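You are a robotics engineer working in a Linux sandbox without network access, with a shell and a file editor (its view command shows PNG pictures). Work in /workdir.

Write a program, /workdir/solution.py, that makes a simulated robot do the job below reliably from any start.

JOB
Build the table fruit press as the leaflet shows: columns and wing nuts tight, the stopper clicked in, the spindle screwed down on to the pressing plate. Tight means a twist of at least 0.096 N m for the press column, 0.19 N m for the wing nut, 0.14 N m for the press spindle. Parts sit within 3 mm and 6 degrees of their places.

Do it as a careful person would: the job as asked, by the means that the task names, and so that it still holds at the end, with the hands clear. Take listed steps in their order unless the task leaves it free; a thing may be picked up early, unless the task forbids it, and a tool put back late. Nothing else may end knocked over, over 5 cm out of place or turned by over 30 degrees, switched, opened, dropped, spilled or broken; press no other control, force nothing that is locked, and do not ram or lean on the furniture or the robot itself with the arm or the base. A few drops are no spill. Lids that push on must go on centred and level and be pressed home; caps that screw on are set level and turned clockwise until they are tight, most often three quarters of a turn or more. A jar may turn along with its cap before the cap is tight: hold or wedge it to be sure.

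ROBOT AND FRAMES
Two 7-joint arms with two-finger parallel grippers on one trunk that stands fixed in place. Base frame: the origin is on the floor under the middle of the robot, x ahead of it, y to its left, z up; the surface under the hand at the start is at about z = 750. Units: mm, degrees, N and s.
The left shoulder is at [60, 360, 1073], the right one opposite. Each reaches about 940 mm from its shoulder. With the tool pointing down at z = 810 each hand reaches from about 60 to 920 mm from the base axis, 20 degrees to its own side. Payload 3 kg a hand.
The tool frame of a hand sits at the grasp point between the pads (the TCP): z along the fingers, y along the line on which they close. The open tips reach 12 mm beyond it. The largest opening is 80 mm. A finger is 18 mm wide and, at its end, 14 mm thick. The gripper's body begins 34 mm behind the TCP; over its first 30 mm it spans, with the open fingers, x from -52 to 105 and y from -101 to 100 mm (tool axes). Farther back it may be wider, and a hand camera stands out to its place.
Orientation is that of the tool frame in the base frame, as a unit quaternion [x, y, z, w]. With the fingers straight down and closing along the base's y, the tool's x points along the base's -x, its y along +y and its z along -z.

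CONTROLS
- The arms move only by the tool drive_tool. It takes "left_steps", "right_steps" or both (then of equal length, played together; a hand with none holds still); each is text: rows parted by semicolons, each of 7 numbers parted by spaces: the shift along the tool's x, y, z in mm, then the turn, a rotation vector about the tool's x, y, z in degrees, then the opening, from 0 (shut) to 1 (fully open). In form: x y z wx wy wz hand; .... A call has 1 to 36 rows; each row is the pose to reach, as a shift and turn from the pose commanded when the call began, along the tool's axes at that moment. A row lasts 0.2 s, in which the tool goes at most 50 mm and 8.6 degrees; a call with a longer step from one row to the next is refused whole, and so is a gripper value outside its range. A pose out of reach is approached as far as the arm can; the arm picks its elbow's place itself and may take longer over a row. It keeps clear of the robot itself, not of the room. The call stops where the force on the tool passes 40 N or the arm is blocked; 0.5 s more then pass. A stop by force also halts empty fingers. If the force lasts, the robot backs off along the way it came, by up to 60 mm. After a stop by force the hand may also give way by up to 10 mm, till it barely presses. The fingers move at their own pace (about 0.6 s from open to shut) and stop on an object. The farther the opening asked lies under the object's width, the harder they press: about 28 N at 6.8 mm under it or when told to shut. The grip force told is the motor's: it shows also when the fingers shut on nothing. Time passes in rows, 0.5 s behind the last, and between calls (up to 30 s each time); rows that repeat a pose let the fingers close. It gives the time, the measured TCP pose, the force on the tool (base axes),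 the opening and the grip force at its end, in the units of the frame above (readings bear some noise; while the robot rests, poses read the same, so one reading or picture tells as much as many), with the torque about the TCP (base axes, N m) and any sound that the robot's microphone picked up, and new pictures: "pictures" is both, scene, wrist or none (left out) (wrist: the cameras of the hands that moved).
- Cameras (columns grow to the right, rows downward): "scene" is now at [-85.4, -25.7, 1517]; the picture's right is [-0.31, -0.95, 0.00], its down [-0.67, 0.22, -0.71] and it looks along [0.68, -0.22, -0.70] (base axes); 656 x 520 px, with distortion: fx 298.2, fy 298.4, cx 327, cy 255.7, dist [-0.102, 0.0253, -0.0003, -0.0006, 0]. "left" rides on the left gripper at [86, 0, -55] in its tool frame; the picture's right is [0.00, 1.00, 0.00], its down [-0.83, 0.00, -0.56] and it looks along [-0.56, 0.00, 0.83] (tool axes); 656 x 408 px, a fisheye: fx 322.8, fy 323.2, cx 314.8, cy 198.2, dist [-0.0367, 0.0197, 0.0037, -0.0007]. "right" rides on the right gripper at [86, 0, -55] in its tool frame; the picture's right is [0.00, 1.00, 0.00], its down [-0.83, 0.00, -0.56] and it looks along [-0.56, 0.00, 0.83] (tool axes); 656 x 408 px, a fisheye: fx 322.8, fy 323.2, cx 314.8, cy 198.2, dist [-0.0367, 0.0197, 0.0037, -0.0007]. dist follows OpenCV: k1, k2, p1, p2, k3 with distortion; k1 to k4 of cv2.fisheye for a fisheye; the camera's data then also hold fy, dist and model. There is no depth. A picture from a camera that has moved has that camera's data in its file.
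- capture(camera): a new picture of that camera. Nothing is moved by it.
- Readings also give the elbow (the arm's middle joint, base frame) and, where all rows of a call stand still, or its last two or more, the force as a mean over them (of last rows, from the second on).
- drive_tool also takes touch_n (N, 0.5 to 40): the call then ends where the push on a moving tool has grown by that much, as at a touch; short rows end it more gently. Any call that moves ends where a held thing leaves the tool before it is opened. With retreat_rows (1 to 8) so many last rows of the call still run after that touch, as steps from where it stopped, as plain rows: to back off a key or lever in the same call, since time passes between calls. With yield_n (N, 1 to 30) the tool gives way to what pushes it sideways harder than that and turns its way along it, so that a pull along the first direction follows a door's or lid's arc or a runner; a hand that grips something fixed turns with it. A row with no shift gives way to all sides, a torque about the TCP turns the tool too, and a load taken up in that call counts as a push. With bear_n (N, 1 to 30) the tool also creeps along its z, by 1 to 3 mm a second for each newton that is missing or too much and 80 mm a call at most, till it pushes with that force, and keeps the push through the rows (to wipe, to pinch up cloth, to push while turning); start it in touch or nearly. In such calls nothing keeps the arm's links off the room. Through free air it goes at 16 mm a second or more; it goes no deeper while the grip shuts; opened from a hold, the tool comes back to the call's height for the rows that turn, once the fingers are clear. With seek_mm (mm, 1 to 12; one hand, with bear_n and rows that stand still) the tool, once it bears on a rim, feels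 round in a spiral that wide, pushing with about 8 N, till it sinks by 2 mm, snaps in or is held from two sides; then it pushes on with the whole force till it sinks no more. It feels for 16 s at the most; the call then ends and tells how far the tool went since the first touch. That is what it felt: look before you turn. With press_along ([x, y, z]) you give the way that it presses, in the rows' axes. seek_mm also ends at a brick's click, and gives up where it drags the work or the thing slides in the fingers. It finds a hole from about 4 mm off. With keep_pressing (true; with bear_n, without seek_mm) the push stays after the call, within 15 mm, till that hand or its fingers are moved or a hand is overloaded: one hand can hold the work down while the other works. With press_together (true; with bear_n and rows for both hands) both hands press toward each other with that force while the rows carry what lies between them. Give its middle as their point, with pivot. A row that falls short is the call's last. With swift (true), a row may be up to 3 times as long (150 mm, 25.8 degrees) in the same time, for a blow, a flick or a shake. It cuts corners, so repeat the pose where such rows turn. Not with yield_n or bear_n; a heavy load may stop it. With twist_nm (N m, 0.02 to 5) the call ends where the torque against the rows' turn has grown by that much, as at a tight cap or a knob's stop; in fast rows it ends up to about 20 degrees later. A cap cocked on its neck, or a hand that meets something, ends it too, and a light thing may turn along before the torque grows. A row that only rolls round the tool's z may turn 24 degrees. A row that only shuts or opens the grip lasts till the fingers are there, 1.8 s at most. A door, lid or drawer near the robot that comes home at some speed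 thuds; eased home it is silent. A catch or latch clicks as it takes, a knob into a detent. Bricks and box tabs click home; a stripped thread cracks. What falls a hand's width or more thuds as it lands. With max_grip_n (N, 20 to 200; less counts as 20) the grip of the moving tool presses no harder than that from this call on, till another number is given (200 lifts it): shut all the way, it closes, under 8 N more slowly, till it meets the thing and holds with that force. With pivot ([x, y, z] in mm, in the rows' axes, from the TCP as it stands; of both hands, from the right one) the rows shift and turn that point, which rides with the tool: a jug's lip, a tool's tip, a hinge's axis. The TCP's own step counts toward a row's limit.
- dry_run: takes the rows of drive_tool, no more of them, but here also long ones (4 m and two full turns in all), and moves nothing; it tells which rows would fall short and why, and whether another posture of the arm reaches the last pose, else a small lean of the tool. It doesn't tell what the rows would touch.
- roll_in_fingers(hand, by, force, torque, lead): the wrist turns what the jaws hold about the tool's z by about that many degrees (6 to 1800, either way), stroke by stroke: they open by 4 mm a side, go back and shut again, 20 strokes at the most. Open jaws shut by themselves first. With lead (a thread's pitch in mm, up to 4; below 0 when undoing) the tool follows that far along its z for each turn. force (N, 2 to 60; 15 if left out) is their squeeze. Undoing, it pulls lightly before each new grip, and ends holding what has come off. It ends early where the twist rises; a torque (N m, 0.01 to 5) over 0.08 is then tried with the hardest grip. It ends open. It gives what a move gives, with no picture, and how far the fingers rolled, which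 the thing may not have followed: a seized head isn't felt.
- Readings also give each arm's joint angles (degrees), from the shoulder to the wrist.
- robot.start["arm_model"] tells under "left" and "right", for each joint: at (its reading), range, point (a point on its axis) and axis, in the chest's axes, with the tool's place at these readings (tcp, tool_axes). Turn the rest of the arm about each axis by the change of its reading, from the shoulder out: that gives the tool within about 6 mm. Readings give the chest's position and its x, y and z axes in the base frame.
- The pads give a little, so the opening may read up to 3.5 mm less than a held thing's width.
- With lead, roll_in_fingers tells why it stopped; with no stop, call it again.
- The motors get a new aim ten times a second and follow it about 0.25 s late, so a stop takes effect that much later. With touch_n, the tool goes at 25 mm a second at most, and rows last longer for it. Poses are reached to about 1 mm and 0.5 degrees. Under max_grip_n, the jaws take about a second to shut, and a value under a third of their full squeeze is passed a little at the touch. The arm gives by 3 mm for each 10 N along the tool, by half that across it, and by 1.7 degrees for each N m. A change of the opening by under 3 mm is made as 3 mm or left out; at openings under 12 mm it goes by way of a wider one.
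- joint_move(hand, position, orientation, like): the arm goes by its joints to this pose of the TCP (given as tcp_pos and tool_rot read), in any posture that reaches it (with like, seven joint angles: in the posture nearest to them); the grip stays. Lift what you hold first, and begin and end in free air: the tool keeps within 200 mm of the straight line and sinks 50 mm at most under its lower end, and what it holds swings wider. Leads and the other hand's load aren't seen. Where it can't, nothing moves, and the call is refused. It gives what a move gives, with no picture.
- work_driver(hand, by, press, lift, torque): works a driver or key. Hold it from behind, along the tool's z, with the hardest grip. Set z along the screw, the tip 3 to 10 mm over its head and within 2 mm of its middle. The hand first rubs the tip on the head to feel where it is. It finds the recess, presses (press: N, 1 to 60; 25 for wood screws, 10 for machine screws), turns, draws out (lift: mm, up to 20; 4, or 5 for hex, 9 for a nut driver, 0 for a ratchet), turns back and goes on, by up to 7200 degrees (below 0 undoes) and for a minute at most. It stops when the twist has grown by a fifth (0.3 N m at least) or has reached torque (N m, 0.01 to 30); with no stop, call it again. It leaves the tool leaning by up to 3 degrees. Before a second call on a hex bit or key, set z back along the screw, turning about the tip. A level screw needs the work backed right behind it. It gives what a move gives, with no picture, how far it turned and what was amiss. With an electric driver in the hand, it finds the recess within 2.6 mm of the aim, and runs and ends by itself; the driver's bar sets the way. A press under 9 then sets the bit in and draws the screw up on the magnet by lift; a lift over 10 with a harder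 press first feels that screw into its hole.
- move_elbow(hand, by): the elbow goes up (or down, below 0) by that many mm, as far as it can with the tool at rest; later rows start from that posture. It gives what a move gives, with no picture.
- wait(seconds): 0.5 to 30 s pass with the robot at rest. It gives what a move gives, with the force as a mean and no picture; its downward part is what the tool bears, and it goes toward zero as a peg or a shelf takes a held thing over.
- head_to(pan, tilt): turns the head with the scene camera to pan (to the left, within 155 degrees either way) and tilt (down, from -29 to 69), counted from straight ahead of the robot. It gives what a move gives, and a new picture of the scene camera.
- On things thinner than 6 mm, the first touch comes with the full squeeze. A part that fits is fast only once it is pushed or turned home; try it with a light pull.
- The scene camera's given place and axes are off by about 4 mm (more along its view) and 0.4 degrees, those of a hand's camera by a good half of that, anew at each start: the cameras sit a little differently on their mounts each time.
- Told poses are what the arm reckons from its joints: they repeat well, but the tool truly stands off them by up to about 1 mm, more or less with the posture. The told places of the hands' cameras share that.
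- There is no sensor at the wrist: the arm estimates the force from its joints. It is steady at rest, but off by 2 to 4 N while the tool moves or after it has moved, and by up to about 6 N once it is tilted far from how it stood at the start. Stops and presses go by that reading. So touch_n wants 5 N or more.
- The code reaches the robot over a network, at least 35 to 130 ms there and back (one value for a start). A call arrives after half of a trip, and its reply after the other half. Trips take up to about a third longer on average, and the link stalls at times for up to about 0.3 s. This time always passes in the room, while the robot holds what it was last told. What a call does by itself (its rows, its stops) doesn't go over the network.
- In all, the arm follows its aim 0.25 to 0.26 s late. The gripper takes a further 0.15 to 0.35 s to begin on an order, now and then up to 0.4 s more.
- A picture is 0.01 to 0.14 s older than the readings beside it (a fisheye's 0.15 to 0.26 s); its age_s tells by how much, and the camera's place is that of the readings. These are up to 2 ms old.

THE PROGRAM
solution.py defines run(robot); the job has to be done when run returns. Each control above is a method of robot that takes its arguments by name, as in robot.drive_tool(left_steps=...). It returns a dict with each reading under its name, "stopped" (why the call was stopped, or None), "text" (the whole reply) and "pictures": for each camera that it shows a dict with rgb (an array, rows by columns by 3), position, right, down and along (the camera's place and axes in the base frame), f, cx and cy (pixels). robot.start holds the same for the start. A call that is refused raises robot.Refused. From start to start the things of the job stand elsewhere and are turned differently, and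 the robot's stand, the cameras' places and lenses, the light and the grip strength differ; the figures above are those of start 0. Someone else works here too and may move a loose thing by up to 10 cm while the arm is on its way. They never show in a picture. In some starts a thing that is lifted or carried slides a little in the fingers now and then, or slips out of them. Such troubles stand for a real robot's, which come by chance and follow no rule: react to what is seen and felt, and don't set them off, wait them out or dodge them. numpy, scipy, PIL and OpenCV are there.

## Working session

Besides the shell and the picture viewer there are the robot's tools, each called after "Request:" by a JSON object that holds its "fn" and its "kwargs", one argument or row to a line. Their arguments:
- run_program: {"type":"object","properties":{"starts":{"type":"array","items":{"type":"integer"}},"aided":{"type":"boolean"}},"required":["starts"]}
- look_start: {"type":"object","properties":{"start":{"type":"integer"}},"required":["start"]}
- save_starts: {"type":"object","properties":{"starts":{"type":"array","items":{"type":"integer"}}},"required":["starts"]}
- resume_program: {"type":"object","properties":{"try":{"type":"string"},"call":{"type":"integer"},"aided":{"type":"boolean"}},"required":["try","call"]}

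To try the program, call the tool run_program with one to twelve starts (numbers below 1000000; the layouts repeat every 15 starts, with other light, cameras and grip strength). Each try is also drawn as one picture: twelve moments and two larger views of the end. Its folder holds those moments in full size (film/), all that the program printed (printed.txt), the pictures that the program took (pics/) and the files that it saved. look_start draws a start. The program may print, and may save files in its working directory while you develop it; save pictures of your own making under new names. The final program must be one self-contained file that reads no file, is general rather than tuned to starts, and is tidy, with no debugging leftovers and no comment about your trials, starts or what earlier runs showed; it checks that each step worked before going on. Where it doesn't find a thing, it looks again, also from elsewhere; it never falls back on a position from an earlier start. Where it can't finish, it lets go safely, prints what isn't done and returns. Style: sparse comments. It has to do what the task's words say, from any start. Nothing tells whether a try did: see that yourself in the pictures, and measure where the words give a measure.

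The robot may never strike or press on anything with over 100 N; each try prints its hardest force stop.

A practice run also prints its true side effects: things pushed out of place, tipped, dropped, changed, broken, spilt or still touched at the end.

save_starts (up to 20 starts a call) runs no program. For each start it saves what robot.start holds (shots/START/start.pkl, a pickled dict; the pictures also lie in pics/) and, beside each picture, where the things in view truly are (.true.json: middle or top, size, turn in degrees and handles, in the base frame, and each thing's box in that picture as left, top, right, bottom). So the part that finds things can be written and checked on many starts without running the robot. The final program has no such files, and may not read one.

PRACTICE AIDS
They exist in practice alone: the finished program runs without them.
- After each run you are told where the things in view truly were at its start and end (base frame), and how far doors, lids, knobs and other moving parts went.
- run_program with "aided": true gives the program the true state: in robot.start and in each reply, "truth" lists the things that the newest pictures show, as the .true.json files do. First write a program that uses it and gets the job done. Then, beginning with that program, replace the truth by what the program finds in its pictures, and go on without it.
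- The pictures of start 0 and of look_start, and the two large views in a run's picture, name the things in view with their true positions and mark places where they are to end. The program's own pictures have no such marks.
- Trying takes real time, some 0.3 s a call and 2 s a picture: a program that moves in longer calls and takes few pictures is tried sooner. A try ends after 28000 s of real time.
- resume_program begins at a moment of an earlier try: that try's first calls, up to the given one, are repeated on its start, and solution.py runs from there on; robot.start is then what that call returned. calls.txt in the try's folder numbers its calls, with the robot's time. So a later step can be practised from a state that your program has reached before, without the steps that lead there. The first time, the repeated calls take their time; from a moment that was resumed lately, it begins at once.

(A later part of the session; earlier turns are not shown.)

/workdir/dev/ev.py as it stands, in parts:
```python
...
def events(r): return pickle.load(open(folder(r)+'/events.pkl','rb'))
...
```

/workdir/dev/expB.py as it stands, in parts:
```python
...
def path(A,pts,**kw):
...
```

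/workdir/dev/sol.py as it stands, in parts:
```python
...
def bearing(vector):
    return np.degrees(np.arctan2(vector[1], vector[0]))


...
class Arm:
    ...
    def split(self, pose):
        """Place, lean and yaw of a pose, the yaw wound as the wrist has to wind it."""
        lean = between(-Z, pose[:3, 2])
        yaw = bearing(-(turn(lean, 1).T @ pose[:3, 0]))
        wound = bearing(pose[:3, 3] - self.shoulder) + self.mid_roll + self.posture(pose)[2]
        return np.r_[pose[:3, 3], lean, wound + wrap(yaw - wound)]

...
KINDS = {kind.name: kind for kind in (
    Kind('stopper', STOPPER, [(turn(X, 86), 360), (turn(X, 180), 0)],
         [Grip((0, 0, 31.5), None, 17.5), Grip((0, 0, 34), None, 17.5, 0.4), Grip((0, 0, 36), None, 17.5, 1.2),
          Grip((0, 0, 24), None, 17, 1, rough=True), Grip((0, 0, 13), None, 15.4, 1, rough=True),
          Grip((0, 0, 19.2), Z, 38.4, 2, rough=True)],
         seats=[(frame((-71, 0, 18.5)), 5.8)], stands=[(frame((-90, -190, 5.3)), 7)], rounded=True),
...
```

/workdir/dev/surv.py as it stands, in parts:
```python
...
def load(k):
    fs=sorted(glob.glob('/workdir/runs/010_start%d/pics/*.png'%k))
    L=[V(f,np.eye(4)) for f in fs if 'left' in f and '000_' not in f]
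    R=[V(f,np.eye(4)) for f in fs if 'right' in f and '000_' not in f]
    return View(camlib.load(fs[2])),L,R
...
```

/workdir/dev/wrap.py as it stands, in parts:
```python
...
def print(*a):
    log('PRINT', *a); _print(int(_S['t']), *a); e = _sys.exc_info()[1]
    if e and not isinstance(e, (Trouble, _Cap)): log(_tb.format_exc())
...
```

```bash
cd /workdir && ls runs | tail -40; grep -n "blocked" runs/018*/log.txt | cut -c1-260; cat dev/t41.py dev/t42.py dev/t26.py
```

```text
014_start27
014_start28
014_start29
015_start165
015_start18
015_start21
015_start24
015_start31
015_start34
015_start35
015_start37
015_start40
015_start41
015_start42
015_start43
016_start32
016_start38
016_start39
016_start44
016_start46
016_start49
016_start50
016_start52
016_start55
016_start56
016_start57
016_start58
017_start44
018_start180
018_start48
018_start51
018_start59
018_start61
018_start65
018_start67
018_start70
018_start71
018_start72
018_start73
018_start80
runs/018_start180/log.txt:1445: 683  985.7   .r travel/go n18 [ 618.8 -508.5  899. ] L60 Y66 g11.0 F [3. 2. 0.] T-0.07 q [113, 0, -70] stopped in row 17 (right hand): the arm was blocked (forearm on something outside); the commanded pose is now   
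runs/018_start180/log.txt:1450: 685  986.8   .r travel/go n10 [ 618.7 -508.7  899.8] L59 Y63 g11.0 F [ 2.  2. -0.] T-0.07 q [114, 1, -70] stopped in row 2 (right hand): the arm was blocked (forearm on something outside); the commanded pose is now t  
runs/018_start180/log.txt:1452: 686  988.0   .r lower_here/feel n16 [ 621.4 -508.2  898.8] L59 Y63 g11.0 F [ 2.  1. -0.] T-0.20 q [114, 1, -69] stopped in row 4 (right hand): the arm was blocked (forearm on something outside); the commanded pose is now t  
runs/018_start59/log.txt:1116: 703 1012.5   .r travel/go n10 [ 783.2 -394.2  821.4] L26 Y-30 g23.8 F [-2. -0. -1.] T0.18 q [-20, -1, 36] stopped in row 10 (right hand): the arm was blocked (forearm on something outside); the commanded pose is now   
runs/018_start65/log.txt:799: 481  651.2   .r travel/go n12 [ 613.7 -401.9  809. ] L39 Y9 g37.0 F [ 1. -1. -3.] T0.04 q [-69, 46, -39] stopped in row 9 (right hand): the arm was blocked (forearm on something outside); the commanded pose is now t  
runs/018_start65/log.txt:803: 482  652.8   .r lower_here/feel n7 [ 617.7 -401.1  806. ] L38 Y9 g37.0 F [ 2. -1. -4.] T-0.11 q [-68, 46, -39] stopped in row 4 (right hand): the arm was blocked (forearm on something outside); the commanded pose is now t  
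runs/018_start67/log.txt:1050: 664  929.9   .r travel/go n11 [ 771.8 -280.6  855.4] L41 Y121 g23.9 F [-1. -0. -2.] T0.28 q [-21, -41, -73] stopped in row 10 (right hand): the arm was blocked (forearm on something outside); the commanded pose is now   
runs/018_start67/log.txt:1072: 675  940.7   .r travel/go n7 [ 776.1 -293.1  860.5] L27 Y-59 g23.8 F [-1. -1. -1.] T0.16 q [-42, 9, 68] stopped in row 6 (right hand): the arm was blocked (forearm on something outside); the commanded pose is now t  
"""leaflet refit on all runs"""
from ev import *
for d in sorted(glob.glob('/workdir/runs/01[568]_start*'),key=lambda d:(int(d.split('start')[1])%15,d)):
    run=os.path.basename(d)
    if len(sys.argv)>1 and int(run.split('start')[1])%15 not in map(int,sys.argv[1:]): continue
    k=[i for i,e in enumerate(events(run)) if e['shape']=='LEAFLET'][-1]
    e,shape,views,things=unpack(run,k); t=time.process_time()
    for v in views: v.explain(things)
    p=e['p0']
    p=slide(LEAFLET,[spun(p,Z,a) for a in range(-6,7,2)],grid(np.arange(-70,71,5),np.arange(-30,31,5)),views,5)
    q=fit(LEAFLET,p,views,things,(10,10,.1,.1,.1,3),p,(10,8,6,4,3))
    print('L%d'%(int(run.split('start')[1])%15),run,e['p1'][:2,3],p[:2,3],q[:2,3],'%.0f'%bearing(q[:3,0]),'%.1fs'%(time.process_time()-t),flush=True)
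from ev import *
kinds={v.shape:v for v in KINDS.values()}; K=KINDS['nut']; ims=[]
for k in (109,110):
    e,shape,views,things=unpack('018_start80',k)
    things=[Part(kinds[t.shape],t.pose) if t.shape in kinds else t for t in things]
    for v in views: v.explain(things)
    ground=Relief([t for t in things if not isinstance(t,Part)])
    p0=frame((587,-378,769),np.array([Z,Y,-X]).T)
    p=p0
    for _ in range(2): p=fit(NUT,p,views,things,(4,4,4,10,10,10),None,(7,5,4,3,2,2))
    print(k,'true?',p[:3,3],tilt(p),downward(p),'agree %.2f'%agreement(NUT,p,views,things),'rise',[ground.rise(carry(p,NUT.points),w) for w in (0,-1,-2,-3)])
    print('  polish',[ (round(s,2),q[:3,3],downward(q)) for s,q in [polish(K,p,views,things,ground)]])
    at=np.array([577,-378,750.]); t=time.time()
    G=guesses(NUT,at,attitudes(K,at,ground,True),[v for v in views if v.shows(at+8*Z)],ground)
    for s,q in G[:6]: print('  guess %.2f'%s,q[:3,3],downward(q), '-> %.2f'%polish(K,q,views,things,ground)[0])
    print(time.time()-t)
    for v in views[:3]: ims.append(tile(v,NUT,[(p,(0,255,255))],things,carry(p,NUT.middle),40,300))
save(ims,5)
"""re-runs find events with the present code: python3 t26.py RUN:EV[:odd] ...  -> /tmp/ev.png"""
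from ev import *
kinds={v.shape:v for v in KINDS.values()}
ims=[]
for a in sys.argv[1:]:
    run,k,*odd=a.split(':'); run=run if '_' in run else '014_start'+run
    e,shape,views,things=unpack(run,int(k))
    things=[Part(kinds[t.shape],t.pose) if t.shape in kinds else t for t in things]
    near=carry(e['p1'],shape.middle) if e['p1'] is not None else None
    t=time.time(); sc,p=locate(kinds[shape],views,things,near,160,(),bool(odd))
    print(a,e['tag'],e['shape'],len(views),'old %.2f new %.2f'%(e['score'],sc),None if p is None else (p[:3,3],round(tilt(p)),np.round(downward(p),2)),'%.1fs'%(time.time()-t))
    if p is None: continue
    at=carry(p,shape.middle)
    for v in views[:2]:
        im=tile(v,shape,[(p,(0,255,255))],things,at,shape.radius*1.3+14,300); cv2.putText(im,'%s %.2f'%(a,sc),(3,14),0,.45,(0,255,0),1); ims.append(im)
save(ims,4)
```

```bash
cd /workdir && for d in runs/018_*; do echo $d elbow $(grep -c "raise_elbow" $d/log.txt) unwind $(grep -c "unwind" $d/log.txt) go $(grep -c "/go " $d/log.txt); done; grep -h "raise_elbow\|unwind" runs/018_*/log.txt | cut -c1-170 | head -50; python3 -c "
import pickle,glob
for f in sorted(glob.glob('shots/*/start.pkl'))[:20]:
    s=pickle.load(open(f,'rb')); print(f,s['chest position'],s['chest axes'][0],s['right_tcp_pos'],s['left_tcp_pos'],s['left_joint angles'])
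"
```

```text
runs/018_start180 elbow 6 unwind 2 go 174
runs/018_start48 elbow 0 unwind 0 go 94
runs/018_start51 elbow 2 unwind 0 go 96
runs/018_start59 elbow 1 unwind 0 go 108
runs/018_start61 elbow 1 unwind 0 go 98
runs/018_start65 elbow 2 unwind 2 go 100
runs/018_start67 elbow 1 unwind 0 go 110
runs/018_start70 elbow 2 unwind 0 go 103
runs/018_start71 elbow 3 unwind 0 go 95
runs/018_start72 elbow 1 unwind 0 go 90
runs/018_start73 elbow 1 unwind 0 go 89
runs/018_start80 elbow 0 unwind 0 go 211
 129  192.2   .r back_off/raise_elbow n1 [ 560.6 -208.5  864.9] L0 Y15 g0.0 F [1. 1. 1.] T0.00 q [12, -6, 6]   
 495  657.9   .r back_off/raise_elbow n1 [ 630.6 -207.3  906.5] L0 Y60 g39.6 F [0. 0. 2.] T-0.11 q [152, 14, -54]   
 512  678.1   .r back_off/raise_elbow n1 [ 630.2 -280.5  945.2] L0 Y90 g42.0 F [ 0. -0.  2.] T-0.16 q [140, 15, -93]   
 537  708.5   .r back_off/raise_elbow n1 [ 508.6 -665.6  810.5] L0 Y-30 g50.4 F [-1.  1.  2.] T-0.05 q [127, 53, -39]   
 601  827.4   .r back_off/raise_elbow n1 [ 630.1 -103.9  961.4] L0 Y126 g44.9 F [1. 0. 2.] T-0.02 q [151, 12, -110]   
 664  965.8   .r back_off/raise_elbow n1 [ 630.3 -313.7  962.1] L0 Y-17 g44.9 F [ 0. -1.  1.] T-0.01 q [142, 12, 13]   
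 754 1100.5   .r go/unwind n5 [ 647.3 -586.7 1079.6] L0 Y120 g79.9 F [-1.  0.  2.] T-0.02 q [101, 39, -165]   
 755 1104.9   .r go/unwind n1 [ 380.2 -539.5 1099.9] L0 Y0 g79.9 F [-1. -0.  3.] T0.05 q [-16, -10, -20]   
  78  107.7   .r back_off/raise_elbow n1 [ 752.7 -581.5  799.3] L4 Y-90 g29.6 F [ 1. -2. -2.] T-0.05 q [-19, 24, 58]   
 363  480.4   .l back_off/raise_elbow n1 [650.3 -64.5 901.5] L8 Y-198 g20.4 F [-0. -1. -2.] T-0.12 q [14, -8, -158]   
 273  412.7   .l back_off/raise_elbow n1 [ 643.3 -127.6  901. ] L8 Y54 g20.4 F [-2. -1.  1.] T-0.19 q [-13, 20, 83]   
 309  414.1   .l back_off/raise_elbow n1 [610.6 -13.9 902.1] L8 Y-162 g20.4 F [-0. -2. -0.] T-0.03 q [22, -25, -110]   
 152  236.3   .r back_off/raise_elbow n1 [ 730.5 -265.2  930.3] L0 Y-82 g25.4 F [-0. -0. -2.] T0.00 q [-24, 16, 79]   
 366  481.3   .l go/unwind n5 [ 812.   210.2 1063.5] L0 Y60 g79.5 F [-2. -2.  2.] T0.19 q [-92, -75, 89]   
 367  486.6   .l go/unwind n1 [ 380.2  540.4 1100.1] L0 Y0 g79.5 F [-3. -2.  0.] T0.14 q [-27, -17, -13]   
 551  775.3   .r back_off/raise_elbow n1 [ 730.5 -266.3  961.6] L0 Y8 g44.9 F [-0.  2. -2.] T0.10 q [-15, 8, -5]   
 327  438.5   .l back_off/raise_elbow n1 [610.4 -13.7 902.3] L8 Y-162 g20.3 F [-2.  1.  1.] T-0.02 q [21, -24, -111]   
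 120  164.9   .l back_off/raise_elbow n1 [559.3 -60.5 850.2] L0 Y-210 g0.0 F [-1. -1. -0.] T-0.13 q [151, 24, -185]   
 288  406.6   .l back_off/raise_elbow n1 [670.5 -90.5 902. ] L0 Y-126 g20.2 F [-1.  0. -1.] T-0.26 q [24, -21, -80]   
  78  110.0   .r back_off/raise_elbow n1 [ 507.5 -601.   798.3] L11 Y-150 g27.6 F [0. 0. 0.] T0.05 q [-23, 52, 78]   
 372  502.5   .r back_off/raise_elbow n1 [ 650.  -156.9  902. ] L8 Y18 g20.3 F [ 0. -2. -0.] T-0.15 q [149, 18, -11]   
 430  570.5   .r back_off/raise_elbow n1 [ 630.1 -110.3  908.6] L0 Y60 g39.9 F [ 0. -1. -0.] T-0.07 q [32, -20, -23]   
 361  477.1   .l back_off/raise_elbow n1 [ 649.3 -105.7  901.6] L8 Y-162 g20.3 F [ 0. -0.  1.] T0.09 q [16, -7, -121]   
 315  441.4   .l back_off/raise_elbow n1 [660.8 -56.2 900.8] L7 Y-198 g20.3 F [-1. -1. -1.] T0.00 q [25, -25, -149]   
shots/0/start.pkl [0.0, 0.1, 1073.0] [1.0, 0.0004, 0.0] [537.2, -344.1, 1044.3] [579.3, 162.6, 1099.9] [15.2, 0.2, 5.6, 113.9, 0.0, 65.9, 20.8]
shots/1/start.pkl [-0.1, 0.0, 1072.9] [1.0, 0.0004, 0.0] [552.7, -262.7, 1060.5] [467.0, 261.7, 1050.4] [5.3, -21.2, 7.9, 144.0, 3.4, 57.0, 10.9]
shots/10/start.pkl [0.1, -0.2, 1073.0] [1.0, 0.0, 0.0] [538.5, -182.4, 1100.2] [504.7, 175.5, 1080.9] [16.3, -11.8, 6.0, 130.3, 1.3, 61.4, 21.5]
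shots/11/start.pkl [-0.1, 0.0, 1073.1] [1.0, 0.0004, 0.0] [472.4, -249.6, 1020.4] [595.4, 176.6, 1069.8] [12.6, 3.3, 6.4, 114.7, -0.4, 62.1, 19.2]
shots/12/start.pkl [-0.1, -0.0, 1073.1] [1.0, 0.0004, 0.0] [536.0, -217.4, 1036.7] [527.4, 275.9, 1092.3] [5.7, -13.5, 4.3, 130.4, 1.1, 62.9, 9.4]
shots/13/start.pkl [0.1, -0.2, 1072.9] [1.0, 0.0004, 0.0] [561.9, -177.8, 1041.4] [495.8, 298.2, 1041.1] [3.2, -16.4, 4.8, 141.2, 1.6, 55.2, 6.8]
shots/14/start.pkl [0.0, 0.1, 1073.1] [1.0, 0.0004, 0.0] [597.9, -341.8, 1089.1] [626.3, 227.5, 1111.8] [7.8, 4.3, 5.5, 107.1, -0.4, 68.6, 13.4]
shots/2/start.pkl [-0.2, -0.1, 1073.0] [1.0, 0.0004, 0.0] [597.7, -247.5, 1037.3] [502.0, 265.3, 1084.6] [5.5, -17.1, 6.3, 135.0, 2.1, 62.0, 10.5]
shots/3/start.pkl [-0.0, 0.1, 1073.0] [1.0, 0.0004, 0.0] [603.5, -345.9, 1057.6] [534.6, 170.2, 1090.6] [16.9, -7.0, 4.8, 123.7, 0.7, 63.3, 21.3]
shots/4/start.pkl [-0.1, 0.0, 1073.0] [1.0, 0.0004, 0.0] [480.3, -289.1, 1119.4] [559.4, 120.3, 1017.2] [21.5, 4.4, 4.2, 121.4, -0.4, 54.2, 25.9]
shots/5/start.pkl [0.0, 0.1, 1073.0] [1.0, 0.0004, 0.0] [600.6, -269.1, 1059.9] [614.9, 265.0, 1020.2] [5.1, 5.7, 4.7, 119.2, -0.6, 55.3, 10.2]
shots/6/start.pkl [-0.1, 0.2, 1073.0] [1.0, 0.0004, 0.0] [579.1, -194.6, 1116.6] [488.8, 186.2, 1050.1] [15.3, -13.2, 6.5, 136.5, 1.8, 56.6, 20.7]
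shots/7/start.pkl [-0.1, -0.1, 1073.1] [1.0, 0.0004, 0.0] [600.5, -212.0, 1014.4] [462.4, 263.3, 1118.7] [5.1, -25.6, 7.5, 137.5, 3.5, 68.0, 10.6]
shots/8/start.pkl [-0.1, 0.1, 1072.9] [1.0, 0.0004, 0.0] [608.6, -246.0, 1038.1] [601.5, 190.3, 1091.6] [12.3, 2.6, 5.2, 112.2, -0.3, 65.2, 17.6]
shots/9/start.pkl [-0.1, 0.1, 1073.0] [1.0, 0.0, 0.0] [475.9, -321.6, 1099.3] [523.5, 110.0, 1105.0] [22.1, -5.0, 6.1, 119.3, 0.6, 65.7, 27.9]
```

```bash
cd /workdir && ls dev/world*; python3 -c "
import pickle
w=pickle.load(open('dev/world5.pkl','rb')); print([n for n,p in w])"; cat dev/ev.py; ls shots
```

```text
dev/world1.pkl
dev/world11.pkl
dev/world12.pkl
dev/world13.pkl
dev/world2.pkl
dev/world3.pkl
dev/world5.pkl
dev/world6.pkl
dev/world7.pkl
dev/world9.pkl
[None, None, None, None, None, 'slat', 'slat', 'slat', 'slat', 'slat', 'slat', 'slat', 'slat', 'slat', 'slat', 'column', 'column', 'bar', 'hoop', 'plate', 'spindle', 'stopper', 'nut', 'nut']
"""python3 dev/ev.py RUN EV[:r] ...  -> /tmp/ev.png ; red = start pose, cyan = result"""
import sys,pickle,re,os
sys.path.insert(0,'/workdir/dev')
from dl import *
def folder(r): return glob.glob('/workdir/runs/%s'%r)[0]
def pics(r):
    d=folder(r); caps=[int(l.split()[0]) for l in open(d+'/log.txt') if ' .capture ' in l or ' head_to' in l]
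    fs=sorted(f for f in glob.glob(d+'/pics/*.png') if not os.path.basename(f).startswith('000_'))
    fs.sort(key=lambda f:int(os.path.basename(f).split('_')[0]))
    return dict(zip(caps,fs))
def events(r): return pickle.load(open(folder(r)+'/events.pkl','rb'))
def unpack(r,k):
    e=events(r)[k]; P=pics(r); views=[]
    for n,side,pose,gap in e['views']:
        if side=='scene': continue
        v=View(camlib.load(P[n]),np.eye(4),gap); v.pose=pose; v.n=n; views.append(v)
    return e,getattr(sol,e['shape']),views,[Thing(getattr(sol,s),p) for s,p in e['things']]
def tile(v,shape,poses,things,at,r,size=330):
    rp=r*323/norm(at-v.eye); s=size/2/rp; o=v.project(np.array(at,float))-rp
    im=cv2.warpAffine(np.float32(v.rgb),np.float32([[s,0,-o[0]*s],[0,s,-o[1]*s]]),(size,size),flags=cv2.INTER_CUBIC)
    im=np.ascontiguousarray((255*np.clip(im/255,0,1)**.8).astype(np.uint8))
    for pose,col in poses:
        if pose is None: continue
        b=v.blockers(things,carry(pose,shape.middle),shape.radius)
        Pp,T,L=v.outline(shape,pose,b)
        for p,q in zip(v.project(Pp-T*.4),v.project(Pp+T*.4)):
            cv2.line(im,tuple(((p-o)*s*16).astype(int)),tuple(((q-o)*s*16).astype(int)),col,1,cv2.LINE_AA,4)
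    return im
def save(ims,cols=4,f='/tmp/ev.png'):
    h=max(i.shape[0] for i in ims); w=max(i.shape[1] for i in ims); rows=-(-len(ims)//cols); out=np.zeros((rows*h,min(cols,len(ims))*w,3),np.uint8)
    for k,i in enumerate(ims): out[k//cols*h:k//cols*h+i.shape[0],k%cols*w:k%cols*w+i.shape[1]]=i
    cv2.imwrite(f,out[...,::-1])
if __name__=='__main__':
    ims=[]; run=None
    for a in sys.argv[1:]:
        if '_' in a: run=a; continue
        k,*r=a.split(':'); e,shape,views,things=unpack(run,int(k)); p=e['p1'] if e['p1'] is not None else e['p0']
        at=carry(p,shape.middle)
        for v in sorted([v for v in views if v.inside(v.project(at))],key=lambda v:norm(v.eye-at))[:int(r[1]) if len(r)>1 else 3]:
            im=tile(v,shape,[(e['p0'],(255,0,0)),(e['p1'],(0,255,255))],things,at,float(r[0]) if r and r[0] else shape.radius*1.3+14)
            cv2.putText(im,'%s EV%s n%d %.2f'%(run[-7:],k,v.n,e['score']),(3,14),0,.45,(0,255,0),1); ims.append(im)
    save(ims)
0
1
10
11
12
13
14
2
3
4
5
6
7
8
9
```

```bash
cd /workdir && cat > dev/mkworld.py <<'EOF'
from ev import *
for k in (0,4,8,10,14):
    d=[d for d in sorted(glob.glob('/workdir/runs/01[568]_start*')) if int(d.split('start')[1])%15==k][-1]
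    E=events(os.path.basename(d))
    e=next(e for e in E if len(e['things'])==23 and e['tag']=='find')
    T=e['things']+[(e['shape'],e['p1'])]
    fixed=[(None,dict(T)[n]) for n in ('BASE','BOARD','LABEL','TABLE','LEAFLET')]
    w=fixed+[(n.lower(),p) for n,p in T if n.lower() in KINDS]
    print(k,d,len(w),w[4][1][:3,3]-w[0][1][:3,3]); pickle.dump(w,open('/workdir/dev/world%d.pkl'%k,'wb'))
for k in range(15):
    w=pickle.load(open('/workdir/dev/world%d.pkl'%k,'rb')); print(k,w[0][1][:3,3],w[4][1][:3,3]-w[0][1][:3,3],round(bearing(w[4][1][:3,0])))
EOF
cd dev && python3 mkworld.py
```

```text
0 /workdir/runs/018_start180 24 [253.98 -77.46 -11.69]
4 /workdir/runs/016_start49 24 [245.91  36.98 -11.86]
8 /workdir/runs/016_start38 24 [265.96  35.09 -11.56]
10 /workdir/runs/018_start70 24 [248.44 -71.07 -10.78]
14 /workdir/runs/018_start59 24 [253.4  -89.43 -11.38]
0 [ 629.76 -208.49  761.58] [253.98 -77.46 -11.69] -1
1 [630.74 -59.72 761.63] [261.89 -35.   -12.07] 10
2 [ 631.62 -110.67  762.42] [ 248.54 -119.97  -12.04] 2
3 [ 629.6  -160.28  761.71] [288.5   25.76 -11.99] 3
4 [ 628.5  -209.03  761.86] [245.91  36.98 -11.86] -1
5 [ 729.61 -158.58  761.41] [267.81 110.87 -11.98] -5
6 [ 630.45 -108.56  761.98] [275.8  -24.96 -11.96] -4
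7 [629.35 -59.7  762.08] [265.92  89.53 -12.01] 7
8 [ 629.61 -109.03  761.63] [265.96  35.09 -11.56] -14
9 [ 630.11 -160.5   762.17] [245.2  119.21 -12.09] -1
10 [629.59 -60.67 760.93] [248.44 -71.07 -10.78] -7
11 [ 628.21 -109.21  761.68] [263.14 -15.63 -12.05] 12
12 [630.12 -61.57 761.63] [262.93 -40.78 -11.98] 5
13 [679.55 -10.26 762.1 ] [277.99  89.08 -12.05] -3
14 [ 680.97 -160.2   761.37] [253.4  -89.43 -11.38] -3
```

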